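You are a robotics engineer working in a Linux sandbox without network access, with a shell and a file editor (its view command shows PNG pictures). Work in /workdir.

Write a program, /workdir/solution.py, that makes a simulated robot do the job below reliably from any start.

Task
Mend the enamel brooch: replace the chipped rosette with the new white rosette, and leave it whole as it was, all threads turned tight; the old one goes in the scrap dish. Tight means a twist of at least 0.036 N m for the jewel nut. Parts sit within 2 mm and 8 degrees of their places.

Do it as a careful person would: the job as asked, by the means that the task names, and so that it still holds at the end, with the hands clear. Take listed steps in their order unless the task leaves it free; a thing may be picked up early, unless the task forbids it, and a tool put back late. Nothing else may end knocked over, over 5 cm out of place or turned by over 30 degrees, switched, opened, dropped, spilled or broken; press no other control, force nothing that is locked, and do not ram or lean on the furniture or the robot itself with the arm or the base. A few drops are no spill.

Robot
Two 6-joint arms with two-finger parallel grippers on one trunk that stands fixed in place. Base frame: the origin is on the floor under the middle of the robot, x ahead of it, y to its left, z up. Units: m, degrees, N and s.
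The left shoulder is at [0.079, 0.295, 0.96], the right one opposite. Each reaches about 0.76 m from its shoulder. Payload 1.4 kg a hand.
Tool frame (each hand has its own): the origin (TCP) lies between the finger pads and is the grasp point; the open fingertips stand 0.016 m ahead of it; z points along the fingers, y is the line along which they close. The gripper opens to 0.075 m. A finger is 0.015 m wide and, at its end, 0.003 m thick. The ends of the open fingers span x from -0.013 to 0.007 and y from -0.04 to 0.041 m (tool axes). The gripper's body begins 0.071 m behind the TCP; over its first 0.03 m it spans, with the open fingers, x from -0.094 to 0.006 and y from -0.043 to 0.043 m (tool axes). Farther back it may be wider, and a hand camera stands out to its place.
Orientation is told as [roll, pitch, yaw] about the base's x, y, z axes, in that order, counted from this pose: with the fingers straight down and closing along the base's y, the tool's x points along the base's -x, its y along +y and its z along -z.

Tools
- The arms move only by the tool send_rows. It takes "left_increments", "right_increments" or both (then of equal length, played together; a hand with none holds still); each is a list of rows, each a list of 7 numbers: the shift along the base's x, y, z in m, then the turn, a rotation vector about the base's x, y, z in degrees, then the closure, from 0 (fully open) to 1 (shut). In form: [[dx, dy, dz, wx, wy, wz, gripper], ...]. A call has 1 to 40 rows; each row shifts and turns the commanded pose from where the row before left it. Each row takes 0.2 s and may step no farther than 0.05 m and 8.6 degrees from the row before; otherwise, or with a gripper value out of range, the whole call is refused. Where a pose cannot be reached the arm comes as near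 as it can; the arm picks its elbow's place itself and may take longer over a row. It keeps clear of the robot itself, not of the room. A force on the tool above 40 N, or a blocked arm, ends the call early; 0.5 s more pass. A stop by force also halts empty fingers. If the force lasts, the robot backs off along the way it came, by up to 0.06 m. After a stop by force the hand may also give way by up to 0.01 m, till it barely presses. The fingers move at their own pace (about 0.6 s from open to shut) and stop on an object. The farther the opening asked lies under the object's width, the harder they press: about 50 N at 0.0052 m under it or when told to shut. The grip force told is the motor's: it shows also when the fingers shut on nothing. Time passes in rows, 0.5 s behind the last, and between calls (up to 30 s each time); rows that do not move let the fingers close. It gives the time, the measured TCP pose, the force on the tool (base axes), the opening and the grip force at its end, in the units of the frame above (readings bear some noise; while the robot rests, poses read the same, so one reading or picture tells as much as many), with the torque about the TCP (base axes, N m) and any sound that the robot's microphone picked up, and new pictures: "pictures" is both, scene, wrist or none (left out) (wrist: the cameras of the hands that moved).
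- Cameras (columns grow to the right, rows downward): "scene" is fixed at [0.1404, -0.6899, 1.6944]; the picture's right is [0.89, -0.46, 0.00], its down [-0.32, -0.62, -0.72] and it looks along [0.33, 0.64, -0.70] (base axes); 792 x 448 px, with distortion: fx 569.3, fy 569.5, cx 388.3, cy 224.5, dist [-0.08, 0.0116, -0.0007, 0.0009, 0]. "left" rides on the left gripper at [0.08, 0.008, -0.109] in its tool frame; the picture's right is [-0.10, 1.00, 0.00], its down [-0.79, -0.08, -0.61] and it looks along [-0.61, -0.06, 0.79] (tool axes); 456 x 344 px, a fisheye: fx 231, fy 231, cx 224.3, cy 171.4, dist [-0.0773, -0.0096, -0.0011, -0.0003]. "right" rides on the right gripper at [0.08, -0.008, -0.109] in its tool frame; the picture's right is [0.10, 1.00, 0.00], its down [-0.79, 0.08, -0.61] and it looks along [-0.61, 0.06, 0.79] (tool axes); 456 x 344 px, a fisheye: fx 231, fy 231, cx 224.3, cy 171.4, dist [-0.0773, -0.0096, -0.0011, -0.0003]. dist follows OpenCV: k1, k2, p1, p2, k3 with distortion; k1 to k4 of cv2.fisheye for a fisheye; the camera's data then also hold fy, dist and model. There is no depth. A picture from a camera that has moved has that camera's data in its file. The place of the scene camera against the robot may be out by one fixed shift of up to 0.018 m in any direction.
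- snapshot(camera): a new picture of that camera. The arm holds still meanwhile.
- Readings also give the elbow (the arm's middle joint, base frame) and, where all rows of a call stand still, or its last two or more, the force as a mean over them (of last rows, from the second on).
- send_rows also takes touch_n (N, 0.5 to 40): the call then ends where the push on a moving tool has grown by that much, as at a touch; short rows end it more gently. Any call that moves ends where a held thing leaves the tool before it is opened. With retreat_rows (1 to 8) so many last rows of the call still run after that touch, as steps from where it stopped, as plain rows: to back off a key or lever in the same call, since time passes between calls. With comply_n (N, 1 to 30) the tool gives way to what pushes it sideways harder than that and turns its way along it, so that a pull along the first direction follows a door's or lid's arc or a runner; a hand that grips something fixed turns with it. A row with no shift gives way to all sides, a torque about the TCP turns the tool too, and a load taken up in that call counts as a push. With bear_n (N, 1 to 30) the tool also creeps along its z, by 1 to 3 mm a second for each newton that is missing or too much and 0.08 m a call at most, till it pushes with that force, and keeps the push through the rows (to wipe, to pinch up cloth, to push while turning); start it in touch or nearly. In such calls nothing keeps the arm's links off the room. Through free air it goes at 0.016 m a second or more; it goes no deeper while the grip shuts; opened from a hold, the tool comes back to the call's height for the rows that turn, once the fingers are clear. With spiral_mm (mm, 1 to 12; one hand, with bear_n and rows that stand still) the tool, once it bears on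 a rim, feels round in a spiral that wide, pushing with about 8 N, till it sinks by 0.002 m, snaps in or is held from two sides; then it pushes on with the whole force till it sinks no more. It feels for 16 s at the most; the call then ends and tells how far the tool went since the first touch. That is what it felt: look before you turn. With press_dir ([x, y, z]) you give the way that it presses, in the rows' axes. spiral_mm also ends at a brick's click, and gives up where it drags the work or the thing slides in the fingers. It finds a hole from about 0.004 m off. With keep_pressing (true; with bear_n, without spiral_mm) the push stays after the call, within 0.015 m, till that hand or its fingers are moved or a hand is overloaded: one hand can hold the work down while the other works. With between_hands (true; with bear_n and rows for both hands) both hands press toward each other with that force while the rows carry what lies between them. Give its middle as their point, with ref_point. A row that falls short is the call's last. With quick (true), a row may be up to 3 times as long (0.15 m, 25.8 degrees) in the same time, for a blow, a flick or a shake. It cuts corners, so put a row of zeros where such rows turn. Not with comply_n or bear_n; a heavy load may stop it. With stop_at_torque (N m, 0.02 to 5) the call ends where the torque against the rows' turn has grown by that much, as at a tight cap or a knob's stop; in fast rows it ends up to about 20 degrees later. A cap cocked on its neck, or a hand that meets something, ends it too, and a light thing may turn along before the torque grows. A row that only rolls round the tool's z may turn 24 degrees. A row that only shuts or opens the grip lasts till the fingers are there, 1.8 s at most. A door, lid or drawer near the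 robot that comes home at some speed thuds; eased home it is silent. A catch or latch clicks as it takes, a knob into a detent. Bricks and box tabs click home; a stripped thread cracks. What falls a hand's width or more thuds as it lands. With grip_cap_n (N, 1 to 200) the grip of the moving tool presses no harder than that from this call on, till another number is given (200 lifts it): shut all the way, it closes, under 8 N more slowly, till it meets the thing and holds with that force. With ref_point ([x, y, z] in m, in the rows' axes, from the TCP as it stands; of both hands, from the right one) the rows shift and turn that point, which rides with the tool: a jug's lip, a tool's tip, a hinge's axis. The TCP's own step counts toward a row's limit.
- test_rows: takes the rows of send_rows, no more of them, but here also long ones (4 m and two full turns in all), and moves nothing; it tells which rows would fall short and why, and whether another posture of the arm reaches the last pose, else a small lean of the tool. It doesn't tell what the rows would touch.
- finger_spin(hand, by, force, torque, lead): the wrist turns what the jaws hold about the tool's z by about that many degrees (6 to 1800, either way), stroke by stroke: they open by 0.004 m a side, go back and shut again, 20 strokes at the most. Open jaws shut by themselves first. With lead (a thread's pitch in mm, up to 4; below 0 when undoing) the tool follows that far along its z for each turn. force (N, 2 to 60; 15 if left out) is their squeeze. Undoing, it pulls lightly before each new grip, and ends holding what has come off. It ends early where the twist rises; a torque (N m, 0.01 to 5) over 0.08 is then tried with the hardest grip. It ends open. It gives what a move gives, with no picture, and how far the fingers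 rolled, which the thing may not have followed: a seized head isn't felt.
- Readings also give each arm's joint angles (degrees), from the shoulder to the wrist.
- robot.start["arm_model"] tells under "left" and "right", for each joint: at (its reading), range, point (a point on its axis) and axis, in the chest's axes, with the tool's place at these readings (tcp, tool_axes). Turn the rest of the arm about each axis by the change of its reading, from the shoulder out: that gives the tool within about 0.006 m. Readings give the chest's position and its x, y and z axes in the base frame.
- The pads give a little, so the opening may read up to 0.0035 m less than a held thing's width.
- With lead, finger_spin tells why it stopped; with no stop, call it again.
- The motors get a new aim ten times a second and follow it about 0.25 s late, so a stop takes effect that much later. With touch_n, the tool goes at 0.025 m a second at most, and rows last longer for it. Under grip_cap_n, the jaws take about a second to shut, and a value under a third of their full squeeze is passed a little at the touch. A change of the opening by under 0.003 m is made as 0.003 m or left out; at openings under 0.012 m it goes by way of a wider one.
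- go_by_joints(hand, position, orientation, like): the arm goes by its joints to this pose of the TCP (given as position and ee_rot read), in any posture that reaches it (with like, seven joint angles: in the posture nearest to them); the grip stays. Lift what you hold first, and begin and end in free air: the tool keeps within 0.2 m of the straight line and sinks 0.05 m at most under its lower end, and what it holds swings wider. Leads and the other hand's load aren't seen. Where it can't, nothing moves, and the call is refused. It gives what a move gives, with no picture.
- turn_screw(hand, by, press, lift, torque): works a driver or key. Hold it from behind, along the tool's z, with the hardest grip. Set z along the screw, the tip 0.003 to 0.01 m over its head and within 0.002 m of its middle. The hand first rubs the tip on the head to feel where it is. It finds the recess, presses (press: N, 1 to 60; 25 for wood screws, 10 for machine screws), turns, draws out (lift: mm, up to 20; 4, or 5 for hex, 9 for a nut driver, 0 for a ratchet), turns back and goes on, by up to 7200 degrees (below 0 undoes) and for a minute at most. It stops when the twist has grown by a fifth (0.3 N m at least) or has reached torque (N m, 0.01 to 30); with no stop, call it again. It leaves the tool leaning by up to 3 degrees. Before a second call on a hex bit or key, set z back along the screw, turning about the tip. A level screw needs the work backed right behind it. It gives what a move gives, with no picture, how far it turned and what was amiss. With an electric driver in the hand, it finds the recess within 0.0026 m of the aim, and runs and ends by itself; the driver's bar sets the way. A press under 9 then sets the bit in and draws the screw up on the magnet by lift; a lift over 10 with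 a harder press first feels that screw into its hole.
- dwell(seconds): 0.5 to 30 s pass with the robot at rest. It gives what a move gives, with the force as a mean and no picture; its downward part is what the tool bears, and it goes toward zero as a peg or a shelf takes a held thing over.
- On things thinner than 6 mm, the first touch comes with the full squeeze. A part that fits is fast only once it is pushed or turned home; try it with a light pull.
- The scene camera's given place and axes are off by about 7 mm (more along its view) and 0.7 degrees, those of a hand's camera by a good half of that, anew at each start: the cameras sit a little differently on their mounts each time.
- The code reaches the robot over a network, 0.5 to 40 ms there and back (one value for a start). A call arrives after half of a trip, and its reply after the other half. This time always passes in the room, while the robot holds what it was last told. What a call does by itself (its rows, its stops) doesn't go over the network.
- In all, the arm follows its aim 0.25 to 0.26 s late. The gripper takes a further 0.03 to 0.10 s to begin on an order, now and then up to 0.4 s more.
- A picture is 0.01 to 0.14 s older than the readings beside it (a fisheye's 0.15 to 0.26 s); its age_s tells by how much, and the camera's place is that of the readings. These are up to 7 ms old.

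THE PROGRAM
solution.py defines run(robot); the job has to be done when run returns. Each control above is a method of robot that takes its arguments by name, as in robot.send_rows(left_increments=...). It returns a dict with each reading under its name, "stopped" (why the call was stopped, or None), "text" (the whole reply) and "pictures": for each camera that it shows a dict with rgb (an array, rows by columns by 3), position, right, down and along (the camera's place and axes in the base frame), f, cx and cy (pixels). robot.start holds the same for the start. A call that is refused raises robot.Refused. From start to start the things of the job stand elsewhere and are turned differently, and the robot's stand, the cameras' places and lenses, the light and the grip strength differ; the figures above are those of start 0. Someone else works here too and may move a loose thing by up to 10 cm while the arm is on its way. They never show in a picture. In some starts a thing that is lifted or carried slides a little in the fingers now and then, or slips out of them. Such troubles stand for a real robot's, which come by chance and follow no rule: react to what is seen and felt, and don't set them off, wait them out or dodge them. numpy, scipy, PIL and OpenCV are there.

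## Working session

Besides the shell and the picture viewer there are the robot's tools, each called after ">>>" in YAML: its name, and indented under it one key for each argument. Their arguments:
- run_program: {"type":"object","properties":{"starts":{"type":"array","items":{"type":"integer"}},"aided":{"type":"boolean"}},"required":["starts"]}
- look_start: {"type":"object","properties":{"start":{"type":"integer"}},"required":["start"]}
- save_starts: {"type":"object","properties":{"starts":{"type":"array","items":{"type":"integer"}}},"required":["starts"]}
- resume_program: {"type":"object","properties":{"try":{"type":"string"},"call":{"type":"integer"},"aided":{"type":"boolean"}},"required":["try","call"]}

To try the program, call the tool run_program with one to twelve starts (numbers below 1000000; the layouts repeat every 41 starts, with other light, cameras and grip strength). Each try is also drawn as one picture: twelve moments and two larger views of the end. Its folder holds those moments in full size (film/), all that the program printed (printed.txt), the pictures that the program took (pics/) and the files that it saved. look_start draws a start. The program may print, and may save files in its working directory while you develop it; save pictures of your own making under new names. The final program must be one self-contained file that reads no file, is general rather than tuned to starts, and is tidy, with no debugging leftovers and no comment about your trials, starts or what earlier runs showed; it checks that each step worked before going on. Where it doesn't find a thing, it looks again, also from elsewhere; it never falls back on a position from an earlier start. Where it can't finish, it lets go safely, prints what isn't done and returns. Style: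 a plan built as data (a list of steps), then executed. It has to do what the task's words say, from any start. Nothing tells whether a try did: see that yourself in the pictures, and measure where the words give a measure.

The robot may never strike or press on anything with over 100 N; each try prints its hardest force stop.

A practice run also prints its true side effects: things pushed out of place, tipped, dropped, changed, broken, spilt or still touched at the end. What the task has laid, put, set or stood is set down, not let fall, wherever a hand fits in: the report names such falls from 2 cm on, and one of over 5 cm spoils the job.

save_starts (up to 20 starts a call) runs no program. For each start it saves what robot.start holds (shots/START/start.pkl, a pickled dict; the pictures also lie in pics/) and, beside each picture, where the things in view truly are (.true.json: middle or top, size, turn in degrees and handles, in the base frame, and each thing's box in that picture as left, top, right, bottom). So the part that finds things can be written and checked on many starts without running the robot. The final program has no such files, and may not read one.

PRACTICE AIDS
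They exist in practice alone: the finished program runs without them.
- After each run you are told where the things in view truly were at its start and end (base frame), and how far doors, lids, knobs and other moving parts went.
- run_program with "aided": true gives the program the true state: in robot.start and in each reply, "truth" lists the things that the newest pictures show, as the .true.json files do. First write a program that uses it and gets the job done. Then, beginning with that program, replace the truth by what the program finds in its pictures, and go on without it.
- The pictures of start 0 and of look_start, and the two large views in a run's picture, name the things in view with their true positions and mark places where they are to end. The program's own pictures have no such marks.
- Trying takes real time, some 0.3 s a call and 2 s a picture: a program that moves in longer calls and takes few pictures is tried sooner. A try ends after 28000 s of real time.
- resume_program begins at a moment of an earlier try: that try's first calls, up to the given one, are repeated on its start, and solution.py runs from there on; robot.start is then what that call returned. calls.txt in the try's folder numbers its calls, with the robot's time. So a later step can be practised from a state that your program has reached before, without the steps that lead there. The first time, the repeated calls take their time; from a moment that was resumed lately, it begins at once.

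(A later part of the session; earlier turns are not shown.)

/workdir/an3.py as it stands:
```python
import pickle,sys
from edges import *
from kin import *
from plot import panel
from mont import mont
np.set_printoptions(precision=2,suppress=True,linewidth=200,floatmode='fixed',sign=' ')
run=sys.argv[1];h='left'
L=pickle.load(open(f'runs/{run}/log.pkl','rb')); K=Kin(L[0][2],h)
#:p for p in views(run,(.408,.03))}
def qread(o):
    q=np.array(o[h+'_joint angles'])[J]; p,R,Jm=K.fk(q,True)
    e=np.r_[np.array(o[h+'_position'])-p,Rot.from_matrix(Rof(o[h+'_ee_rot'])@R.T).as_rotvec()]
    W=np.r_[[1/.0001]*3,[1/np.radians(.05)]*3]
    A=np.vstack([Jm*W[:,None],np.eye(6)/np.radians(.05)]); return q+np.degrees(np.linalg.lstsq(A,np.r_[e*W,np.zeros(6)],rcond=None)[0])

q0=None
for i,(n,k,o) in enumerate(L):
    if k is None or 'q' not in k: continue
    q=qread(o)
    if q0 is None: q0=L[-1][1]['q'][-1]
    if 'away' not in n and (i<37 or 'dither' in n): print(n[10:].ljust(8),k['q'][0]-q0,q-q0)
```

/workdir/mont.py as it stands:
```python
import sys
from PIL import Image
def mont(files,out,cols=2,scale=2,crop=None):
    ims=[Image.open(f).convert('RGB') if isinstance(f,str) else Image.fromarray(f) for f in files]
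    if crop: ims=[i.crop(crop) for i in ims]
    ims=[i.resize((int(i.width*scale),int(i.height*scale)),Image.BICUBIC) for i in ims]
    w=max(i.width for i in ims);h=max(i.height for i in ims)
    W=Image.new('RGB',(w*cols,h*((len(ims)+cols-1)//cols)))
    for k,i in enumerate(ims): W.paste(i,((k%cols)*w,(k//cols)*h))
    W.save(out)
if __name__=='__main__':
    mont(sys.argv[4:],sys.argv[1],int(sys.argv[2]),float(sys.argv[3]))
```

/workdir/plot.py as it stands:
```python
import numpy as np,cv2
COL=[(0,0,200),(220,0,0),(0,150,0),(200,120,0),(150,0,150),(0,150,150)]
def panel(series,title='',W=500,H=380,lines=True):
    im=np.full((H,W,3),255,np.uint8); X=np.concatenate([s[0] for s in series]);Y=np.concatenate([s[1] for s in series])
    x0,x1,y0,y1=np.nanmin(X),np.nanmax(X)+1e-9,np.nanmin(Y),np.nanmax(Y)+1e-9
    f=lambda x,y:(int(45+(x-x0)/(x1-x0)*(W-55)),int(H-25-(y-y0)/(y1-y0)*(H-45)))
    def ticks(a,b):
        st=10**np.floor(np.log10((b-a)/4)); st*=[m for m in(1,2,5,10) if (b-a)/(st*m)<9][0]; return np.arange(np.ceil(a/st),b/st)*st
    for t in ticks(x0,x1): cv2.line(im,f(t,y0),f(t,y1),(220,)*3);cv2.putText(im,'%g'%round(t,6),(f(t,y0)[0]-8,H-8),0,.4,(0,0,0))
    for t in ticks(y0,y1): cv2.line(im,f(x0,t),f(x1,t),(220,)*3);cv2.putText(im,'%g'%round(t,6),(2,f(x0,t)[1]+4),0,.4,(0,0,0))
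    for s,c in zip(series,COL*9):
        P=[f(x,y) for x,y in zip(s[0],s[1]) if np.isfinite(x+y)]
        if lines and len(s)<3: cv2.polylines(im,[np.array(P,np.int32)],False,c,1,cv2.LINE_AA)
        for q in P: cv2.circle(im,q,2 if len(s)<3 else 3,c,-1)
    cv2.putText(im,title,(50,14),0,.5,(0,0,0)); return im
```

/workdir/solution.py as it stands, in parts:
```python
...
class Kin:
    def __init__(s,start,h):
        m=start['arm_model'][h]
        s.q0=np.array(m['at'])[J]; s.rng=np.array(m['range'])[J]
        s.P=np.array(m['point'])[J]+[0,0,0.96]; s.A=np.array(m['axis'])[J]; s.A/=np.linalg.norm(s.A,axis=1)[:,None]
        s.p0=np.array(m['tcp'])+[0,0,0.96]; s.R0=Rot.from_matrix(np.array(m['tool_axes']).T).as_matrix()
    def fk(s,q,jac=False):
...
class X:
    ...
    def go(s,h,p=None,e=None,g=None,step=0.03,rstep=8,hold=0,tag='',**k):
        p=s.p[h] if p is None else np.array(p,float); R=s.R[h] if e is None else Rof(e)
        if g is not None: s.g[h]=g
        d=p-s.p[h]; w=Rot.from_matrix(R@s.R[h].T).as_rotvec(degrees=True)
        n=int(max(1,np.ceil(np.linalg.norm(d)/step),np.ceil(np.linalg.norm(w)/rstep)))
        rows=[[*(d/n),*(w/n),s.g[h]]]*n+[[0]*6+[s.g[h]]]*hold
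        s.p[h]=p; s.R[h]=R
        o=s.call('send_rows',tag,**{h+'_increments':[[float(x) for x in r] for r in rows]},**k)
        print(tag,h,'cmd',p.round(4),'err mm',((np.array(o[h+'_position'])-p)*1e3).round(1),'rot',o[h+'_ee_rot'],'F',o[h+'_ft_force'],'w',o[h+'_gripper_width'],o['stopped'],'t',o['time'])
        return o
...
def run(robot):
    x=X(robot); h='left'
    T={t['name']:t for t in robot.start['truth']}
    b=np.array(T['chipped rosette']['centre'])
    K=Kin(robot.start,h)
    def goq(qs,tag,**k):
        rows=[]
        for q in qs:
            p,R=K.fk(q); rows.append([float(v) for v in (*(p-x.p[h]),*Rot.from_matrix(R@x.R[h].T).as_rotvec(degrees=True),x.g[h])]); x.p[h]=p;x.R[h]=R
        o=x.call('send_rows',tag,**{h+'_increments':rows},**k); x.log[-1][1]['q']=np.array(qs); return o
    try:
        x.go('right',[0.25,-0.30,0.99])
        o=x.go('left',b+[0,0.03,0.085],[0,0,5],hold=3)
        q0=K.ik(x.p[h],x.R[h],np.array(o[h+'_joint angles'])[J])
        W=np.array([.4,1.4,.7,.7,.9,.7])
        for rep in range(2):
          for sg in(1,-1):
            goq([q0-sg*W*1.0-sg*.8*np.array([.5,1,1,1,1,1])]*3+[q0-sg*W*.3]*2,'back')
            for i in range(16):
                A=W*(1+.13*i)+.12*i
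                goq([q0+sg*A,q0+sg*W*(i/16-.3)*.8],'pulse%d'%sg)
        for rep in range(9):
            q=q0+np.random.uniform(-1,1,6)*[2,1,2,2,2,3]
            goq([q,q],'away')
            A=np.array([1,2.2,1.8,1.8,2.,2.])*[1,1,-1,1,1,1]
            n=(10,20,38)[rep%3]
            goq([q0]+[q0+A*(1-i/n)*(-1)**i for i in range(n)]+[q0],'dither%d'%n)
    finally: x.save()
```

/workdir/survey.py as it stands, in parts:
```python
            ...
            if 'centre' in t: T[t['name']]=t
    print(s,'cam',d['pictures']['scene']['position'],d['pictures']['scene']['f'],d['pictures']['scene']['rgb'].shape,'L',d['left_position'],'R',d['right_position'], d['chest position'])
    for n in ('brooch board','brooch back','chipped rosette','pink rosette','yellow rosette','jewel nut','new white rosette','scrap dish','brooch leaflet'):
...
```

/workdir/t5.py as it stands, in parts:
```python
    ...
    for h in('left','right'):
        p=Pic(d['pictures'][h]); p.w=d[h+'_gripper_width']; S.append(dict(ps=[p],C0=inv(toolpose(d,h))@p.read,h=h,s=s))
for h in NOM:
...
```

>>> run_program:
  starts: [2]
  aided: true

```text
start 2: the program crashed; ended at 13 s after 12 calls; force stops 0; side effects: none; picture: runs/008_start2/film.png
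truly, at the start (base frame, m): new white rosette middle [0.368, 0.125, 0.77], turned -80.0 degrees; pink rosette middle [0.408, 0.03, 0.794], turned -90.0 degrees; yellow rosette middle [0.408, 0.03, 0.8], turned -90.0 degrees; jewel nut middle [0.408, 0.03, 0.809], turned -90.0 degrees; chipped rosette middle [0.408, 0.03, 0.789], turned -90.0 degrees; scrap dish top [0.428, -0.13, 0.763], turned 180.0 degrees; brooch back middle [0.397, 0.03, 0.791], turned -90.0 degrees; scrap dish middle [0.428, -0.13, 0.768], turned -90.0 degrees; brooch board middle [0.408, 0.03, 0.766], turned -90.0 degrees; orange earring card middle [0.58, 0.25, 0.753], turned -85.0 degrees; brooch leaflet middle [0.652, -0.02, 0.883], turned -90.0 degrees; padded mailer middle [0.63, -0.32, 0.757], turned -88.0 degrees; purple earring card middle [0.665, 0.245, 0.753], turned -94.0 degrees
truly, at the end (base frame, m): new white rosette middle [0.368, 0.125, 0.77], turned -80.0 degrees; pink rosette middle [0.408, 0.03, 0.794], turned -90.0 degrees; yellow rosette middle [0.408, 0.03, 0.8], turned -90.0 degrees; jewel nut middle [0.408, 0.03, 0.809], turned -90.0 degrees; chipped rosette middle [0.408, 0.03, 0.789], turned -90.0 degrees; scrap dish top [0.428, -0.13, 0.763], turned 180.0 degrees; brooch back middle [0.397, 0.03, 0.791], turned -90.0 degrees; brooch board middle [0.408, 0.03, 0.766], turned -90.0 degrees; scrap dish middle [0.428, -0.13, 0.768], turned -90.0 degrees; brooch leaflet middle [0.652, -0.02, 0.883], turned -90.0 degrees; orange earring card middle [0.58, 0.25, 0.753], turned -85.0 degrees; purple earring card middle [0.665, 0.245, 0.753], turned -94.0 degrees; scarf middle [0.464, -0.544, 0.773], its own corners [[0.435, -0.571, 0.755], [0.385, -0.63, 0.797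], [0.397, -0.458, 0.75], [0.499, -0.441, 0.75]], 23% lying open; green earring card middle [0.75, 0.25, 0.753], turned -88.0 degrees; thank you card middle [0.65, 0.375, 0.75], turned -94.0 degrees; padded mailer middle [0.63, -0.32, 0.757], turned -88.0 degrees
 right cmd [ 0.25 -0.3   0.99] err mm [3.9 4.2 0.8] rot [0.4, 0.3, -1.2] F [2.3, -1.0, 1.3] w 0.075 None t 1.9
 left cmd [0.408 0.06  0.874] err mm [-5.2  5.4  3.7] rot [-0.3, 0.9, 4.8] F [-4.6, 4.0, -1.3] w 0.075 None t 4.3
Traceback (most recent call last):
  File "solution.py", line 76, in run
    goq([q0+sg*A,q0+sg*W*(i/16-.3)*.8],'pulse%d'%sg)
    ~~~^^^^^^^^^^^^^^^^^^^^^^^^^^^^^^^^^^^^^^^^^^^^^
  File "solution.py", line 65, in goq
    o=x.call('send_rows',tag,**{h+'_increments':rows},**k); x.log[-1][1]['q']=np.array(qs); return o
  File "solution.py", line 43, in call
    o=getattr(s.r,name)(**k); s.last=o if 'left_position' in o else s.last
Refused: row 1 steps farther than a row can; nothing moved
```

```bash
cd /workdir; python3 an3.py $(ls runs | tail -1)
```

```text
back     [-0.84 -2.35 -1.58 -1.58 -1.80 -1.58] [-0.52 -1.54 -0.67 -0.58 -0.89 -0.87]
pulse1   [ 0.36  1.25  0.62  0.62  0.80  0.62] [-0.31 -1.06  0.04 -0.55 -0.63 -0.35]
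pulse1   [ 0.53  1.55  0.83  0.83  1.04  0.83] [-0.25 -0.55  0.00 -0.49 -0.41 -0.17]
pulse1   [ 0.70  1.85  1.05  1.05  1.27  1.05] [-0.23 -0.44  0.20 -0.51 -0.39 -0.16]
pulse1   [ 0.87  2.15  1.26  1.26  1.51  1.26] [-0.14 -0.26  0.30 -0.40 -0.06 -0.07]
pulse1   [ 1.04  2.45  1.47  1.47  1.75  1.47] [-0.14  0.18  0.26 -0.03  0.10  0.03]
pulse1   [ 1.22  2.76  1.68  1.68  1.99  1.68] [ 0.10  0.33  0.32  0.15  0.20  0.25]
pulse1   [ 1.39  3.06  1.89  1.89  2.22  1.89] [ 0.22  0.41  0.83  0.21  0.41  0.56]
pulse1   [ 1.56  3.36  2.10  2.10  2.46  2.10] [ 0.11  0.38  0.83  0.32  0.51  0.56]
```

```bash
mkdir -p /workdir/src; cd /workdir/src; cat > a_base.py <<'E'
"""Mend the enamel brooch: swap the chipped rosette for the new one and screw the jewel nut tight.

The arm's readings are too coarse for a 3 mm post, so all places are given in the frame of the
brooch board (origin on the mat under the post, x away from the robot, z up), and the hand camera
measures the hand against that board. Lengths are in metres, angles in degrees.
"""
import cv2
import numpy as np
from scipy.spatial.transform import Rotation


class Trouble(Exception):
    """A step could not be done."""


# ---------------------------------------------------------------- rigid motions

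UP = np.array([0., 0., 1.])
FINGERS_DOWN = np.diag([-1., 1., -1.])


def pose(R=np.eye(3), p=(0, 0, 0)):
    T = np.eye(4)
    T[:3, :3], T[:3, 3] = R, p
    return T


def inv(T):
    return pose(T[:3, :3].T, -T[:3, :3].T @ T[:3, 3])


def apply(T, points):
    return np.asarray(points) @ T[:3, :3].T + T[:3, 3]


def shift(x=0., y=0., z=0.):
    return pose(p=(x, y, z))


def turn(axis, degrees):
    return pose(Rotation.from_euler(axis, degrees, degrees=True).as_matrix())


def rotvec(R):
    return Rotation.from_matrix(R[:3, :3]).as_rotvec()


def twist(d):
    """The small motion [shift, rotation vector in radians] as a pose."""
    return pose(Rotation.from_rotvec(d[3:]).as_matrix(), d[:3])


def untwist(T):
    return np.r_[T[:3, 3], rotvec(T)]


def between(A, B, t):
    """The pose at the fraction t of the straight way from A to B."""
    R = Rotation.from_rotvec(t * rotvec(B @ inv(A))).as_matrix() @ A[:3, :3]
    return pose(R, A[:3, 3] + t * (B[:3, 3] - A[:3, 3]))


def wrap(angle, period=360.):
    return (angle + period / 2) % period - period / 2


def yaw_of(T):
    return np.degrees(np.arctan2(T[1, 0] - T[0, 1], T[0, 0] + T[1, 1]))


def tilt_of(T):
    return np.degrees(np.arccos(np.clip(T[2, 2], -1, 1)))


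def unit(v):
    return v / (np.linalg.norm(v, axis=-1, keepdims=True) + 1e-12)


def ring(angles):
    """Level unit vectors at these angles (radians)."""
    angles = np.asarray(angles, float)
    return np.stack([np.cos(angles), np.sin(angles), 0 * angles], -1)


E
cat > b_pic.py <<'E'
# ---------------------------------------------------------------- pictures

class Picture:
    """A picture of a fisheye hand camera. `camera` is its pose in the board's frame, once known."""

    def __init__(self, data, opening):
        self.rgb = data["rgb"].astype(np.float32)
        self.focal = np.array([data["f"], data.get("fy", data["f"])])
        self.middle = np.array([data["cx"], data["cy"]])
        self.dist = np.asarray(data["dist"], float)
        self.opening = opening
        self.camera = None
        self.hidden = np.zeros(self.rgb.shape[:2], bool)

    def _bend(self, t):
        k, t2 = self.dist, t * t
        return 1 + t2 * (k[0] + t2 * (k[1] + t2 * (k[2] + t2 * k[3])))

    def project(self, camera, points):
        c = apply(inv(camera), points)
        r = np.hypot(c[..., 0], c[..., 1]) + 1e-12
        t = np.arctan2(r, c[..., 2])
        bent = np.where(t < 1.5, t * self._bend(t), 9.)
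        return c[..., :2] * (bent / r)[..., None] * self.focal + self.middle

    def rays(self, pixels):
        m = (np.asarray(pixels, float) - self.middle) / self.focal
        d = np.hypot(m[..., 0], m[..., 1]) + 1e-12
        t = d
        for _ in range(12):
            t = np.minimum(d / self._bend(t), 1.5)
        return np.concatenate([m * (np.sin(t) / d)[..., None], np.cos(t)[..., None]], -1)

    def on_plane(self, camera, rays, z=0.):
        d = rays @ camera[:3, :3].T
        return camera[:2, 3] + d[..., :2] * ((camera[2, 3] - z) / np.maximum(-d[..., 2], 1e-3))[..., None]

    def sample(self, image, pixels, how=cv2.INTER_CUBIC):
        pixels = np.asarray(pixels, np.float32)
        return cv2.remap(image, pixels[..., 0], pixels[..., 1], how)

    def shows(self, pixels):
        size = np.array(self.hidden.shape[::-1])
        ij = np.clip(np.round(pixels).astype(int), 0, size - 1)
        return ~self.hidden[ij[..., 1], ij[..., 0]]

    def outline(self, camera, points):
        """Mask of the pixels that the convex body with these corners covers."""
        t = np.linspace(0, 1, 4)[:, None, None, None]
        points = (points[None, :, None] * t + points[None, None, :] * (1 - t)).reshape(-1, 3)
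        mask = np.zeros(self.hidden.shape, np.uint8)
        hull = cv2.convexHull(np.round(self.project(camera, points)).astype(np.int32))
        return cv2.fillConvexPoly(mask, hull, 1) > 0

    def hide_hand(self, mount, margin):
        """Marks the gripper and the dark rim of the lens as showing nothing of the scene."""
        v, u = np.indices(self.hidden.shape)
        mask = np.hypot(u - self.middle[0], v - self.middle[1]) > .98 * self.focal[0]
        mask |= v > self.project(mount, np.array([.008, 0, -.062]))[1]
        for side in (1, -1):
            for body in FINGER_BODIES:
                mask |= self.outline(mount, (body + [0, self.opening / 2, 0]) * [1, side, 1])
        self.hidden = grow(mask, margin)
        self.hidden[:4] = self.hidden[-4:] = self.hidden[:, :4] = self.hidden[:, -4:] = True

    def edge_normals(self, camera, points, outward, along):
        """Where these edge points lie in the picture, and the picture's direction across each edge."""
        uv = self.project(camera, points)
        n = unit((self.project(camera, points + 1e-4 * along) - uv)[:, ::-1] * [1, -1])
        side = ((self.project(camera, points + 1e-4 * outward) - uv) * n).sum(1)
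        return uv, n * np.where(side < 0, -1, 1)[:, None]

    def slopes(self, image, uv, n, reach):
        """The image's rise across each edge, at half-pixel steps up to `reach` pixels to either side."""
        s = np.arange(-reach - 1.5, reach + 1.51, .5)
        across, along = n[:, None] * s[None, :, None], n[:, ::-1] * [1, -1]
        profile = sum(self.sample(image, (uv + k * along)[:, None] + across) for k in (-.8, 0, .8)) / 3
        return s[2:-2], profile[:, 4:] - profile[:, :-4]

    def jacobian(self, camera, points, n):
        """How far the points move along n (pixels) when the camera is moved by a small twist."""
        uv = self.project(camera, points)
        g = np.stack([((self.project(camera, points + 1e-6 * e) - uv) * n).sum(1) for e in np.eye(3)], 1) / 1e-6
        return -np.hstack([g, np.cross(points, g)])

    def warmth(self):
        """Near 0 for what is grey or white, over 0.2 for wood and gold."""
        soft = cv2.GaussianBlur(self.rgb, (0, 0), .8)
        return (soft[..., 0] - soft[..., 2]) / (soft[..., 0] + soft[..., 2] + 10)


def grow(mask, pixels):
    kernel = cv2.getStructuringElement(cv2.MORPH_ELLIPSE, (2 * pixels + 1,) * 2)
    return cv2.dilate(mask.astype(np.uint8), kernel) > 0


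def peaks(steps, slopes):
    """Place and height of the steepest rise in each row; the height is 0 where there is no peak."""
    rows, k = np.arange(len(slopes)), np.argmax(slopes[:, 1:-1], 1) + 1
    a, b, c = slopes[rows, k - 1], slopes[rows, k], slopes[rows, k + 1]
    place = steps[k] + .25 * np.clip((a - c) / np.minimum(a - 2 * b + c, -1e-6), -2, 2)
    return place, np.where((b >= a) & (b >= c), b, 0)


def robust_step(A, r, weights, scale, prior, pull):
    """Solves A x = r without heeding outliers, against the prior (x + pull)' prior (x + pull)."""
    x = np.zeros(A.shape[1])
    for _ in range(6):
        w = weights / (1 + ((r - A @ x) / scale) ** 2)
        H = A.T @ (A * w[:, None])
        x = np.linalg.solve(H + prior, A.T @ (w * r) - prior @ pull)
    return x, H


# ---------------------------------------------------------------- the camera's place on the hand

# One finger in the tool's frame, with y counted from its gripping face.
FINGER_BODIES = [
    np.array([[.0065, 0, .0154], [.0065, .003, .0154], [-.006, 0, .0154], [.0055, .0078, -.010],
              [.0055, 0, -.010], [-.027, 0, -.010]]),
    np.array([[.0055, .0078, -.010], [.0055, 0, -.010], [-.027, 0, -.010], [.0055, .034, -.072],
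              [.0055, 0, -.072], [-.09, 0, -.072]])]


def finger_edges(opening):
    """Points on the outline of both fingers, with the outward and the lengthwise direction."""
    z, t = np.linspace(.0124, -.0306, 22), np.linspace(0, 1, 16)
    back = np.c_[0 * z + .0055, np.interp(z, [-.0306, -.0102, .0124], [.01607, .0076, .00358]), z]
    face = np.c_[-.0065 - .03 * t, np.interp(t, [0, .35, 1], [-.0002, -.0003, .0008]), .0139 - .036 * t]
    points = np.vstack([back, face, [.0064, .0013, .0154]]) + [0, opening / 2, 0]
    outward = np.repeat([[0, 1., 0], [0, -1, 0], [1, 0, 0]], [22, 16, 1], 0)
    along = np.repeat([[0, .3, -1], [-.6, 0, -.72], [0, 1, 0]], [22, 16, 1], 0)
    return [np.vstack([a, a * [1, -1, 1]]) for a in (points, outward, along)]


def calibrate_mount(pictures, nominal):
    """The camera's pose in the tool's frame, from the outline of the fingers, and its uncertainty."""
    def contrast(picture, mount, reach):
        points, outward, along = finger_edges(picture.opening)
        uv, n = picture.edge_normals(mount, points, outward, along)
        steps, slopes = picture.slopes(picture.rgb, uv, n, reach)
        return picture.jacobian(mount, points, n), steps, np.linalg.norm(slopes, axis=2)

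    line = np.arange(-.013, .0131, .001)
    shifts = np.stack(np.meshgrid(line, line, line), -1).reshape(-1, 3)
    score = -.5 * (shifts ** 2).sum(1) / .0035 ** 2
    for picture in pictures:
        A, steps, slopes = contrast(picture, nominal, 22)
        edge = np.tanh(slopes / 25) - np.tanh(np.roll(slopes, 6, 1) / 25)
        k = np.clip(np.round((shifts @ A[:, :3].T - steps[0]) * 2).astype(int), 0, len(steps) - 1)
        score += edge[np.arange(len(A)), k].sum(1)
    mount = shift(*shifts[np.argmax(score)]) @ nominal
    prior = np.diag([1 / .0035 ** 2] * 3 + [1 / .005 ** 2] * 3) * .5 ** 2
    for reach, scale in ((4, 1.5), (3, .8), (2, .5), (2, .3), (2, .3)):
        found = [contrast(picture, mount, reach) for picture in pictures]
        r, height = np.hstack([peaks(steps, slopes) for _, steps, slopes in found])
        weights = (height > 9) * height ** 2 / (height ** 2 + 25 ** 2)
        x, H = robust_step(np.vstack([f[0] for f in found]), r, weights, scale, prior, untwist(mount @ inv(nominal)))
        mount = twist(x) @ mount
    return mount, .5 * np.sqrt(np.trace(np.linalg.inv(H + prior)[:3, :3]))


E
cat > c_board.py <<'E'
# ---------------------------------------------------------------- the board

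MAT = np.array([.1037, .2436])          # half sizes of the grey mat
BOARD = np.array([.110, .250])          # half sizes of the wooden board under it
PEGS = np.array([[-.04, .17], [.05, .095], [.05, .17], [-.04, .095]])
PEG_RADIUS, PEG_HEIGHT = .0119, .0079
BLOCK, BLOCK_HEIGHT = .024, .024        # half size and height of the block that holds the brooch
BENCH_HEIGHTS = (.76, .72, .80, .68, .84)

# Colour mixes in which the edges of the mat, the board, a peg and the block are clean steps.
EDGE_MIXES = np.array([[1, 0, -.55], [0, -1, 0], [1, 0, -1], [1, 0, -1]], np.float32)
EDGE_WEIGHTS = np.array([1, 1, 2, 1.5])


def board_edges(eye):
    """Points on the board's edges as seen from `eye`: place, rising side, direction and kind."""
    found = []

    def line(a, b, rising, kind, count):
        t = (np.arange(count)[:, None] + .5) / count
        a, b = np.array(a, float), np.array(b, float)
        found.append((a + t * (b - a), np.tile(rising, (count, 1)), np.tile(unit(b - a), (count, 1)), [kind] * count))

    for s in (1, -1):
        for (x, y), z, kind in ((MAT, 0, 0), (BOARD, -.0013, 1)):
            if s * eye[0] < x:
                line((s * x, -y, z), (s * x, y, z), (s, 0, 0), kind, 80)
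            if s * eye[1] < y:
                line((-x, s * y, z), (x, s * y, z), (0, s, 0), kind, 34)
        if s * eye[0] > .06:
            line((s * BLOCK, -.022, 0), (s * BLOCK, .022, 0), (-s, 0, 0), 3, 20)
        if s * eye[1] > .06:
            line((-.022, s * BLOCK, 0), (.022, s * BLOCK, 0), (0, -s, 0), 3, 20)
    for peg in PEGS:
        away = np.arctan2(peg[1] - eye[1], peg[0] - eye[0])
        for angles, z in ((np.linspace(-1.4, 1.4, 16), PEG_HEIGHT), (np.pi + np.linspace(-1.3, 1.3, 6), 0)):
            u = ring(away + angles)
            found.append((np.r_[peg, z] + PEG_RADIUS * u, -u, np.cross(UP, u), [2] * len(u)))
    return [np.concatenate(column) for column in zip(*found)]


def track_board(picture, camera, guess, spread):
    """Refines the camera's pose on the board's edges, given a guess and its covariance.

    Returns the pose, its information matrix and the share of the edge points that agree with it.
    """
    images = [picture.rgb @ mix for mix in EDGE_MIXES]
    noise = .6
    prior = np.linalg.inv(spread) * noise ** 2
    for reach, scale in ((7, 3), (5, 1.5), (3, 1), (2, .6), (2, .35), (1.5, .25)):
        points, rising, along, kind = board_edges(camera[:3, 3])
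        uv, n = picture.edge_normals(camera, points, rising, along)
        seen = picture.shows(uv) & ((kind != 1) | (reach < 4))
        r, height = np.zeros((2, len(uv)))
        for k in np.unique(kind[seen]):
            these = seen & (kind == k)
            r[these], height[these] = peaks(*picture.slopes(images[k], uv[these], n[these], reach))
        good = height > np.where(kind == 3, 8, 12)
        if good.sum() < 25:
            return guess, np.zeros((6, 6)), 0.
        A = picture.jacobian(camera, points[good], n[good])
        x, H = robust_step(A, r[good], EDGE_WEIGHTS[kind[good]], scale, prior, untwist(camera @ inv(guess)))
        camera = twist(x) @ camera
    agree = np.zeros(len(uv), bool)
    agree[good] = np.abs(r[good] - A @ x) < .7
    shares = [agree[seen].mean()] + [agree[seen & (kind == 2)].mean() + .2] * int((seen & (kind == 2)).sum() > 15)
    picture.dbg = (uv, seen, agree, kind)
    return camera, H / noise ** 2, min(shares)


def pull_to_mat(picture, guess, start):
    """Draws a rough camera pose (`start` metres off) onto the mat's border and the pegs."""
    warmth = cv2.GaussianBlur(np.clip(picture.warmth(), 0, .28), (0, 0), .7)
    border = (warmth < .14) & grow(warmth >= .14, 1) & ~picture.hidden
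    uv = np.argwhere(border)[:, ::-1].astype(float)
    n = unit(np.stack([cv2.Sobel(warmth, cv2.CV_32F, *d)[border] for d in ((1, 0), (0, 1))], 1))
    rays, beside = picture.rays(uv), picture.rays(uv + n)
    sides, half = np.array([[-1., 0], [1, 0], [0, -1], [0, 1]]), np.repeat(MAT, 2)
    at_eye = np.eye(6)
    at_eye[:3, 3:] = -np.cross(np.eye(3), guess[:3, 3]).T
    prior = at_eye.T @ np.diag([1 / .02 ** 2] * 3 + [1 / .08 ** 2] * 3) @ at_eye
    camera = guess
    for tolerance in np.geomspace(start, .002, 10):
        at = picture.on_plane(camera, rays)
        step = picture.on_plane(camera, beside) - at
        facing, k = unit(step), np.argmax(step @ sides.T, 1)
        rising = sides[k]
        off = (at * rising).sum(1) - half[k]
        good = ((facing * rising).sum(1) > .9) & (np.abs(off) < 2 * tolerance)
        good &= (np.abs(at) < MAT + 2 * tolerance).all(1) & (np.linalg.norm(step, axis=1) < .008)
        points = np.c_[at - off[:, None] * rising, 0 * off]
        radial = picture.on_plane(camera, rays, PEG_HEIGHT / 2)[:, None] - PEGS[:3]
        miss = np.linalg.norm(radial + unit(facing)[:, None] * PEG_RADIUS, axis=2)
        j = np.argmin(miss, 1)
        on_peg = (miss.min(1) < 2 * tolerance + .003) & ~good
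        points[on_peg] = np.c_[PEGS[j] - facing * PEG_RADIUS, 0 * off + PEG_HEIGHT / 2][on_peg]
        rising = np.where(on_peg[:, None], facing, rising)
        off = np.where(on_peg, np.maximum(miss.min(1) - .002, 0), off)
        good |= on_peg
        if good.sum() < 30:
            break
        rising = np.c_[rising, 0 * off][good]
        q, across = picture.edge_normals(camera, points[good], rising, np.cross(UP, rising))
        A, w = picture.jacobian(camera, points[good], across), 1 / (1 + (off[good] / tolerance) ** 2) ** 2
        r = ((uv[good] - q) * across).sum(1)
        x, _ = robust_step(A, r, w, 1e3, prior * (tolerance / .001) ** 2, untwist(camera @ inv(guess)))
        camera = twist(x) @ camera
    return camera


def board_guesses(picture, camera):
    """Likely poses of the board in the frame in which the camera's pose is given, the best first."""
    cell, band = .006, .024
    grey = np.where(picture.warmth() < .14, 1., -1.).astype(np.float32) * ~picture.hidden
    x, y = np.meshgrid(np.arange(-.1, 1.1, cell), np.arange(-.8, .8, cell), indexing="ij")
    u = np.stack(np.meshgrid(*[np.arange(-50, 51) * cell] * 2, indexing="ij"), -1)
    found = []
    for height in BENCH_HEIGHTS:
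        top = picture.sample(grey, picture.project(camera, np.stack([x, y, 0 * x + height], -1)), cv2.INTER_LINEAR)
        for yaw in range(-90, 90, 5):
            outside = (np.abs(u @ turn("z", yaw)[:2, :2]) - MAT).max(-1)
            template = np.select([outside < -band, outside < 0, outside < band], [.3, 1, -1.3], 0).astype(np.float32)
            score = cv2.filter2D(top, -1, template, borderType=cv2.BORDER_CONSTANT)
            best = np.unravel_index(np.argmax(score), score.shape)
            found.append((score[best] * (1 - abs(height - BENCH_HEIGHTS[0])), x[best], y[best], height, yaw))
    found.sort(reverse=True)
    return [shift(*f[1:4]) @ turn("z", f[4] + flip) for f in found[:6] for flip in (0, 180)]


E
cat > d_arm.py <<'E'
# ---------------------------------------------------------------- one arm

JOINTS = [0, 1, 3, 4, 5, 6]                             # the third of the seven readings is no joint
FRICTION = np.array([.4, 1.3, .7, .7, .85, .7])         # how far a joint trails its command
PULSE = np.array([.75, 2.0, 1.0, 1.15, 1.35, 1.05])     # the short push that just moves a joint
BACKLASH = np.array([.19, .10, .08, .10, .2, .12])      # play between a motor and its link
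TIP = np.array([0., 0., .016])                          # between the fingertips, in the tool's frame
OPENING = .075


def grip_pose(point, yaw, lean=0.):
    """The tool's pose with its fingertips about `point`, leaning toward the camera's side."""
    return shift(*point) @ turn("z", yaw) @ turn("y", -lean) @ pose(FINGERS_DOWN) @ shift(*-TIP)


class Arm:
    """Moves one arm by its joints against their friction, and tracks where it truly is on the board."""

    def __init__(self, robot, side):
        self.robot, self.side = robot, side
        start, model = robot.start, robot.start["arm_model"][side]
        chest = pose(np.array(start["chest axes"]).T, start["chest position"])
        self.zero, self.limits = np.array(model["at"])[JOINTS], np.array(model["range"], float)[JOINTS]
        self.limits += np.array([[5, -5], [5, -5], [16, -5], [3, -3], [4, -4], [4, -4]])
        self.pivots = apply(chest, np.array(model["point"])[JOINTS])
        self.axes = unit(np.array(model["axis"])[JOINTS] @ chest[:3, :3].T)
        self.home = chest @ pose(Rotation.from_matrix(np.array(model["tool_axes"]).T).as_matrix(), model["tcp"])
        self.q = self.read_joints(start)
        self.reading, self.command, self.closure = start, self.q.copy(), 0.
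        self.pulse = np.array([PULSE, PULSE])           # learnt, for turning forward and backward
        self.friction = np.array([FRICTION, FRICTION])
        self.base = np.eye(4)                           # the robot's base in the board's frame
        self.offset, self.play = np.zeros((2, 6))       # true joint angle less its reading
        self.doubt = None                               # covariance of base, offset and play
        data = start["pictures"][side]
        axes = Rotation.from_matrix(np.array([data["right"], data["down"], data["along"]]).T)
        self.nominal_mount = inv(self.forward(self.q)) @ pose(axes.as_matrix(), data["position"])
        self.mount = self.nominal_mount
        self.finger_pictures = [Picture(data, self.opening)]

    # -- kinematics

    def chain(self, q):
        """The tool's pose at these joint angles, and each joint's twist."""
        T, twists = np.eye(4), []
        for axis, pivot, angle in zip(self.axes, self.pivots, np.radians(q - self.zero)):
            a, p = T[:3, :3] @ axis, apply(T, pivot)
            twists.append([p[1] * a[2] - p[2] * a[1], p[2] * a[0] - p[0] * a[2], p[0] * a[1] - p[1] * a[0], *a])
            R = cv2.Rodrigues(axis * angle)[0]
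            T = T @ pose(R, pivot - R @ pivot)
        return T @ self.home, np.array(twists).T

    def forward(self, q):
        return self.chain(q)[0]

    def rates(self, q, point):
        """Motion of a point of the tool (metres) and the tool's turn (radians), per degree of each joint."""
        T, twists = self.chain(q)
        linear = twists[:3] + np.cross(twists[3:].T, apply(T, point)).T
        return T, np.radians(np.vstack([linear, twists[3:]]))

    def read_joints(self, reading):
        """The joint angles, made finer with the help of the tool's pose."""
        q = np.array(reading[self.side + "_joint angles"])[JOINTS]
        T, J = self.rates(q, np.zeros(3))
        R = Rotation.from_euler("xyz", reading[self.side + "_ee_rot"], degrees=True).as_matrix() @ FINGERS_DOWN
        miss = np.r_[reading[self.side + "_position"] - T[:3, 3], rotvec(R @ T[:3, :3].T)]
        w = np.repeat([1e4, 1e3], 3)
        A = np.vstack([J * w[:, None], np.eye(6) / .06])
        return q + np.linalg.lstsq(A, np.r_[miss * w, np.zeros(6)], rcond=None)[0]

    def solve(self, target, near=None):
        """Joint readings at which the tool truly has this pose on the board, or None."""
        target = inv(self.base) @ target
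        q = (self.q if near is None else near) + self.offset
        for _ in range(25):
            T, J = self.rates(q, np.zeros(3))
            miss = np.r_[target[:3, 3] - T[:3, 3], rotvec(target @ inv(T))]
            if np.abs(miss).max() < 1e-5:
                q = q - self.offset
                return q if self.margin(q) >= 0 else None
            q = q + np.clip(np.linalg.solve(J.T @ J + 1e-10 * np.eye(6), J.T @ miss), -20, 20)
            q[2] = max(q[2], 5)
        return None

    def margin(self, q):
        return min((q - self.limits[:, 0]).min(), (self.limits[:, 1] - q).min())

    @property
    def tool(self):
        """The tool's true pose on the board."""
        return self.base @ self.forward(self.q + self.offset + self.play)

    @property
    def tip(self):
        return apply(self.tool, TIP)

    @property
    def opening(self):
        return self.reading[self.side + "_gripper_width"]

    # -- readings and pictures

    def note(self, reading):
        """Takes in a reply of the robot: the play follows the motors, and doubt grows with the way gone."""
        q = self.read_joints(reading)
        moved, self.q, self.reading = q - self.q, q, reading
        moved = moved * (np.abs(moved) > .05)
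        self.play = np.clip(self.play - moved, np.minimum(self.play, -BACKLASH), np.maximum(self.play, BACKLASH))
        if self.doubt is not None:
            kept = np.exp(-np.abs(moved) / .5)
            self.play = np.where(kept < .3, np.clip(self.play, -BACKLASH, BACKLASH), self.play)
            keep = np.r_[np.ones(12), kept]
            growth = np.r_[np.zeros(6), .002 * np.abs(moved), .15 ** 2 * (1 - kept ** 2) + .02 ** 2]
            self.doubt = self.doubt * np.outer(keep, keep) + np.diag(growth)

    def snapshot(self):
        picture = Picture(self.robot.snapshot(camera=self.side)["pictures"][self.side], self.opening)
        picture.hide_hand(self.mount, 4)
        return picture

    def camera_rates(self):
        """The camera's twist on the board per unit of base, offset and play."""
        twists = self.chain(self.q + self.offset + self.play)[1]
        turns = self.base[:3, :3] @ twists[3:]
        joints = np.radians(np.vstack([self.base[:3, :3] @ twists[:3] + np.cross(self.base[:3, 3], turns.T).T, turns]))
        return np.hstack([np.eye(6), joints, joints])

    def register(self, picture):
        """Finds the board in a picture and corrects the arm's model by it. Tells whether that worked."""
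        guess, J = self.tool @ self.mount, self.camera_rates()
        spread = J @ self.doubt @ J.T + np.diag([1e-4 ** 2] * 3 + [5e-4 ** 2] * 3)
        sure = np.sqrt(np.trace(spread[3:, 3:])) < .02
        best = None
        for start in (0, .012, .03) if sure else (.03, .012):
            camera = pull_to_mat(picture, guess, start) if start else guess
            result = track_board(picture, camera, guess, spread * (4 if start else 1))
            best = result if best is None or result[2] > best[2] else best
            if best[2] > .72:
                break
        camera, information, picture.share = best
        picture.camera = guess
        if picture.share < .55:
            return False
        prior = np.linalg.inv(self.doubt)
        gain = self.doubt @ J.T @ np.linalg.inv(spread)
        picture.jump = untwist(inv(guess @ inv(self.mount)) @ camera @ inv(self.mount))
        for _ in range(3):
            x = gain @ untwist(camera @ inv(self.tool @ self.mount))
            self.base = twist(x[:6]) @ self.base
            self.offset, self.play = self.offset + x[6:12], self.play + x[12:]
        self.doubt = np.linalg.inv(prior + J.T @ information @ J)
        picture.camera = self.tool @ self.mount
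        picture.doubt = J @ self.doubt @ J.T
        return True

    def find_board(self, picture):
        """Looks for the board anywhere in the picture."""
        best = (0, None)
        for board in board_guesses(picture, self.forward(self.q) @ self.mount):
            self.start_tracking(inv(board))
            self.register(picture)
            best = max(best, (picture.share, board), key=lambda b: b[0])
            if picture.share > .8:
                return True
        self.start_tracking(inv(best[1]))
        return self.register(picture) and picture.share > .65

    def start_tracking(self, base):
        self.base, self.offset, self.play = base, np.zeros(6), np.zeros(6)
        self.doubt = np.diag(np.r_[.03, .03, .03, .006, .006, .1, [2.] * 6, [.15] * 6] ** 2)

    # -- moving

    def send(self, commands, **options):
        """Runs through these joint commands, one row each (more where a row would be too long)."""
        rows, last = [], self.forward(self.command)
        for q in commands:
            T = self.forward(q)
            step = np.r_[T[:3, 3] - last[:3, 3], np.degrees(rotvec(T @ inv(last)))]
            parts = int(max(np.linalg.norm(step[:3]) / .048, np.linalg.norm(step[3:]) / 8.4)) + 1
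            rows += [[*map(float, step / parts), float(self.closure)]] * parts
            last = T
        for i in range(0, len(rows), 40):
            reply = self.robot.send_rows(**{self.side + "_increments": rows[i:i + 40]}, **options)
            self.note(reply)
            if reply["stopped"] or "out of reach" in reply["text"]:
                self.command = self.q.copy()
                return False
        self.command = np.array(commands[-1], float)
        return True

    @property
    def bias(self):
        """Command less angle at which a joint is driven neither way."""
        return (self.friction[0] - self.friction[1]) / 2

    def lead(self, direction):
        """What to add to the commands so that joints moving in this direction don't trail."""
        return self.bias + np.clip(direction, -1, 1) * self.friction.mean(0)

    def follow(self, path, rest=1, learn=True):
        """Moves through these joint angles, a row each, leading every joint by its friction."""
        path, start = np.array(path), self.q
        steps = np.diff(np.vstack([start, path]), axis=0)
        commands = [q + self.lead(step / .08) for q, step in zip(path, steps)]
        done = self.send(commands + commands[-1:] * rest + [path[-1] + self.bias])
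        if done and learn:
            for j in np.flatnonzero((np.abs(steps[-2:]).min(0) > .08) & (np.abs(path[-1] - start) > 1.5)):
                way = int(steps[-1, j] < 0)
                short = (path[-1, j] - self.q[j]) * np.sign(steps[-1, j])
                self.friction[way, j] += .4 * np.clip(short, -1, 1)
        return done

    def line(self, target, speed=.02):
        """Joint angles along the straight way to a pose on the board, easing in and out."""
        start = self.base @ self.forward(self.q + self.offset)
        length = max(np.linalg.norm(target[:3, 3] - start[:3, 3]) / speed,
                     np.degrees(np.linalg.norm(rotvec(target @ inv(start)))) / 6)
        count = int(length * 1.3) + 2
        path, q = [], self.q
        for t in np.arange(1, count + 1) / count:
            q = self.solve(between(start, target, t - .1 * np.sin(2 * np.pi * t)), q)
            if q is None:
                return None
            path.append(q)
        return path

    def nudge(self, change, learn=True):
        """Turns joints by small angles with one short push each."""
        active, way = np.abs(change) > .035, (change < 0).astype(int)
        start, joints = self.q, np.arange(6)
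        push = np.sign(change) * (self.pulse[way, joints] + 1.25 * np.abs(change))
        rest = start + change * active + self.bias
        self.send([np.where(active, start + self.bias + push, rest), rest])
        if learn:
            short = np.clip((change - (self.q - start)) * np.sign(change), -.5, .35)
            stuck = np.abs(self.q - start) < .04
            self.pulse[way, joints] += active * (.8 * short + .05 * stuck)
            self.pulse = np.clip(self.pulse, .3 * PULSE, 2.2 * PULSE)

    def miss(self, target, point):
        """Shift of a point of the tool, and turn of the tool, that are still needed."""
        tool = self.tool
        return np.r_[apply(target, point) - apply(tool, point), np.degrees(rotvec(target @ inv(tool)))]

    def settle(self, target, across, height=.001, angle=1., point=TIP, tries=14):
        """Nudges the tool until its `point` is within `across` and `height` of the target pose's."""
        tolerance = np.array([across, across, height, angle, angle, angle])
        for _ in range(tries):
            miss = self.miss(target, point) / tolerance
            if max(np.hypot(*miss[:2]), np.abs(miss[2:]).max()) < 1:
                return True
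            J = self.rates(self.q + self.offset, point)[1]
            J = np.vstack([self.base[:3, :3] @ J[:3], np.degrees(self.base[:3, :3] @ J[3:])]) / tolerance[:, None]
            change = fewest_joints(J, miss)
            slack = np.clip(self.play + np.sign(change) * BACKLASH, -2 * BACKLASH, 2 * BACKLASH)
            self.nudge(np.clip(change + slack * (slack * change > 0), -2, 2))
        return False

    def set_opening(self, width, **options):
        self.closure = float(np.clip(1 - width / OPENING, 0, 1))
        self.send([self.command] * 2, **options)


def fewest_joints(J, miss):
    """Joint changes that cancel most of the miss; each joint used costs its own scatter."""
    best = (np.inf, None)
    for code in range(1, 64):
        used = (code >> np.arange(6)) & 1 > 0
        A = J[:, used]
        x = np.linalg.solve(A.T @ A + .3 * np.eye(A.shape[1]), A.T @ miss)
        cost = ((A @ x - miss) ** 2).sum() + (A ** 2).sum(0) @ (.07 ** 2 + (.15 * x) ** 2)
        if cost < best[0]:
            change = np.zeros(6)
            change[used] = x
            best = (cost, change)
    return best[1]


E
cat > z_dev.py <<'E'


# ---- development only
import pickle as _pickle, time as _time, traceback as _tb
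class Logged:
    def __init__(s, robot): s._r = robot; s.start = robot.start; s.Refused = robot.Refused; s.log = [('start', None, robot.start)]; s.last = robot.start
    def __getattr__(s, name):
        def f(**k):
            o = getattr(s._r, name)(**k); s.log.append((name, k, o)); s.last = o
            return o
        return f
NOTES = []
def mark(*a, **k): NOTES.append((len(ROBOT.log) - 1, a, k))
def truth(name):
    for _, _, o in ROBOT.log[::-1]:
        for t in o.get('truth', []):
            if t['name'] == name and 'centre' in t: return t
_run = run
def run(robot):
    global ROBOT
    ROBOT = Logged(robot); t = _time.time()
    np.set_printoptions(precision=2, suppress=True, linewidth=200)
    try: _run(ROBOT)
    finally:
        _pickle.dump(ROBOT.log, open('log.pkl', 'wb')); _pickle.dump(NOTES, open('notes.pkl', 'wb'))
        print('real', round(_time.time() - t), 'cpu', round(_time.process_time()), 'calls', len(ROBOT.log))
E
cd ..; cat > body.py <<'E'
def look(arm,tag=''):
    p=arm.snapshot(); ok=arm.register(p); mark('look',camera=p.camera,mount=arm.mount,tag=tag)
    print('look',len(ROBOT.log)-1,tag,ok,'%.2f'%p.share,'tip',arm.tip*1e3,'jump',p.jump[:3]*1e3 if ok else '',np.degrees(p.jump[3:]) if ok else '')
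    return p
def setup(robot):
    arm=Arm(robot,'left'); other=Arm(robot,'right')
    other.follow(other.line(grip_pose([.27,-.27,.98],0)))
    arm.follow(arm.line(grip_pose([.36,.10,.93],-25,10)))
    p=arm.snapshot(); arm.finger_pictures.append(p)
    arm.mount,u=calibrate_mount(arm.finger_pictures,arm.nominal_mount); print('mount',arm.mount[:3,3]*1e3,u*1e3)
    p.hide_hand(arm.mount,4)
    print('found',arm.find_board(p),p.share,inv(arm.base)[:3,3],yaw_of(arm.base),arm.offset)
    return arm
def run(robot):
    arm=setup(robot)
    for pt,yaw,lean in (([0,0,.10],-30,0),([0,0,.08],-90,0),([0,0,.08],0,0),([0,0,.075],-30,15),([-.04,.095,.04],-10,0),([0,-.06,.02],-40,0)):
        T=grip_pose(pt,yaw,lean); arm.follow(arm.line(T)); print('miss',arm.miss(T,TIP)*[1e3,1e3,1e3,1,1,1])
        arm.finger_pictures.append(look(arm))
        for i in range(3):
            n=len(ROBOT.log); ok=arm.settle(T,.0004,.001,1.); n=len(ROBOT.log)-n
            look(arm); print('   settle',ok,n,arm.miss(T,TIP)*[1e3,1e3,1e3,1,1,1])
        if pt[0]<0: arm.follow(arm.line(grip_pose([-.02,0,.09],-30)))
    print(arm.pulse,arm.friction,arm.offset,inv(arm.base)[:3,3],sep='\n')
    m,u=calibrate_mount(arm.finger_pictures,arm.nominal_mount); print('mount',m[:3,3]*1e3,u*1e3)
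E
cat > build.sh <<'E'
#!/bin/bash
cd /workdir; cat src/[a-y]_*.py $1 src/z_dev.py > solution.py; cat src/[a-y]_*.py > lib.py; python3 -m py_compile solution.py
E
chmod +x build.sh; ./build.sh body.py; cat > t6.py <<'E'
from lib import *
import pickle,glob,time,json
np.set_printoptions(precision=3,suppress=True,linewidth=200)
class R: pass
for s in range(0,41,3):
  for h in('left','right'):
    r=R(); r.start=pickle.load(open(f'shots/{s}/start.pkl','rb')); a=Arm(r,h); p=a.finger_pictures[0]; t=time.time()
    a.mount,u=calibrate_mount([p],a.nominal_mount); p.hide_hand(a.mount,4); ok=a.find_board(p)
    b=[t['centre'] for c in('scene','left','right') for t in json.load(open(f'shots/{s}/pics/000_{c}.true.json'))['things'] if t['name']=='brooch board'][0]
    print(s,h,ok,'%.2f'%p.share,'u %.2f'%(u*1e3),inv(a.base)[:3,3]-b,'%.1f'%yaw_of(a.base),'t %.1f'%(time.time()-t))
E
python3 t6.py
```

```text
0 left True 0.92 u 0.39 [ 0.    -0.009 -0.01 ] 1.5 t 0.8
0 right True 0.92 u 0.46 [ 0.004 -0.009 -0.011] 0.5 t 0.7
3 left True 0.91 u 0.41 [-0.005 -0.002 -0.013] 1.9 t 0.7
3 right True 0.93 u 0.42 [-0.006  0.004 -0.012] -2.2 t 0.7
6 left True 0.93 u 0.40 [ 0.006 -0.002 -0.005] -1.9 t 0.7
6 right True 0.90 u 0.48 [-0.008  0.003 -0.011] -2.8 t 0.7
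9 left True 0.79 u 0.39 [ 0.012  0.006 -0.002] -0.7 t 1.3
9 right True 0.92 u 0.43 [ 0.     0.002 -0.003] -1.6 t 0.7
12 left True 0.93 u 0.38 [ 0.007 -0.004 -0.005] 1.6 t 0.7
12 right True 0.85 u 0.42 [ 0.001 -0.003 -0.008] 1.2 t 0.7
15 left True 0.92 u 0.41 [-0.007  0.001 -0.019] -0.7 t 0.7
15 right True 0.92 u 0.47 [ 0.011 -0.004 -0.006] 0.3 t 0.7
18 left True 0.89 u 0.45 [-0.005 -0.004 -0.013] 2.0 t 0.7
18 right True 0.88 u 0.50 [ 0.    -0.009 -0.013] 2.8 t 0.7
21 left True 0.91 u 0.42 [-0.009 -0.008 -0.009] 3.8 t 0.7
21 right True 0.95 u 0.45 [-0.003  0.002 -0.008] -1.1 t 0.7
24 left True 0.86 u 0.39 [-0.     0.007 -0.014] -1.5 t 0.7
24 right True 0.97 u 0.39 [ 0.008 -0.012 -0.003] 2.6 t 0.7
27 left True 0.92 u 0.41 [-0.004 -0.006 -0.012] 0.0 t 0.7
27 right True 0.93 u 0.37 [-0.016 -0.002 -0.016] -2.5 t 0.7
30 left True 0.89 u 0.40 [-0.002  0.001 -0.013] -0.2 t 0.7
30 right True 0.94 u 0.35 [ 0.005 -0.004 -0.015] 3.4 t 0.8
33 left True 0.93 u 0.42 [ 0.004  0.001 -0.006] -1.6 t 0.7
33 right True 0.89 u 0.45 [-0.006  0.002 -0.013] 0.6 t 0.9
36 left True 0.90 u 0.37 [-0.011 -0.006 -0.018] 1.3 t 0.7
36 right True 0.89 u 0.50 [ 0.003  0.003 -0.009] -1.8 t 0.7
39 left True 0.84 u 0.38 [-0.    -0.002 -0.006] 0.2 t 0.7
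39 right True 0.93 u 0.38 [ 0.002 -0.006 -0.009] 0.5 t 0.7
```

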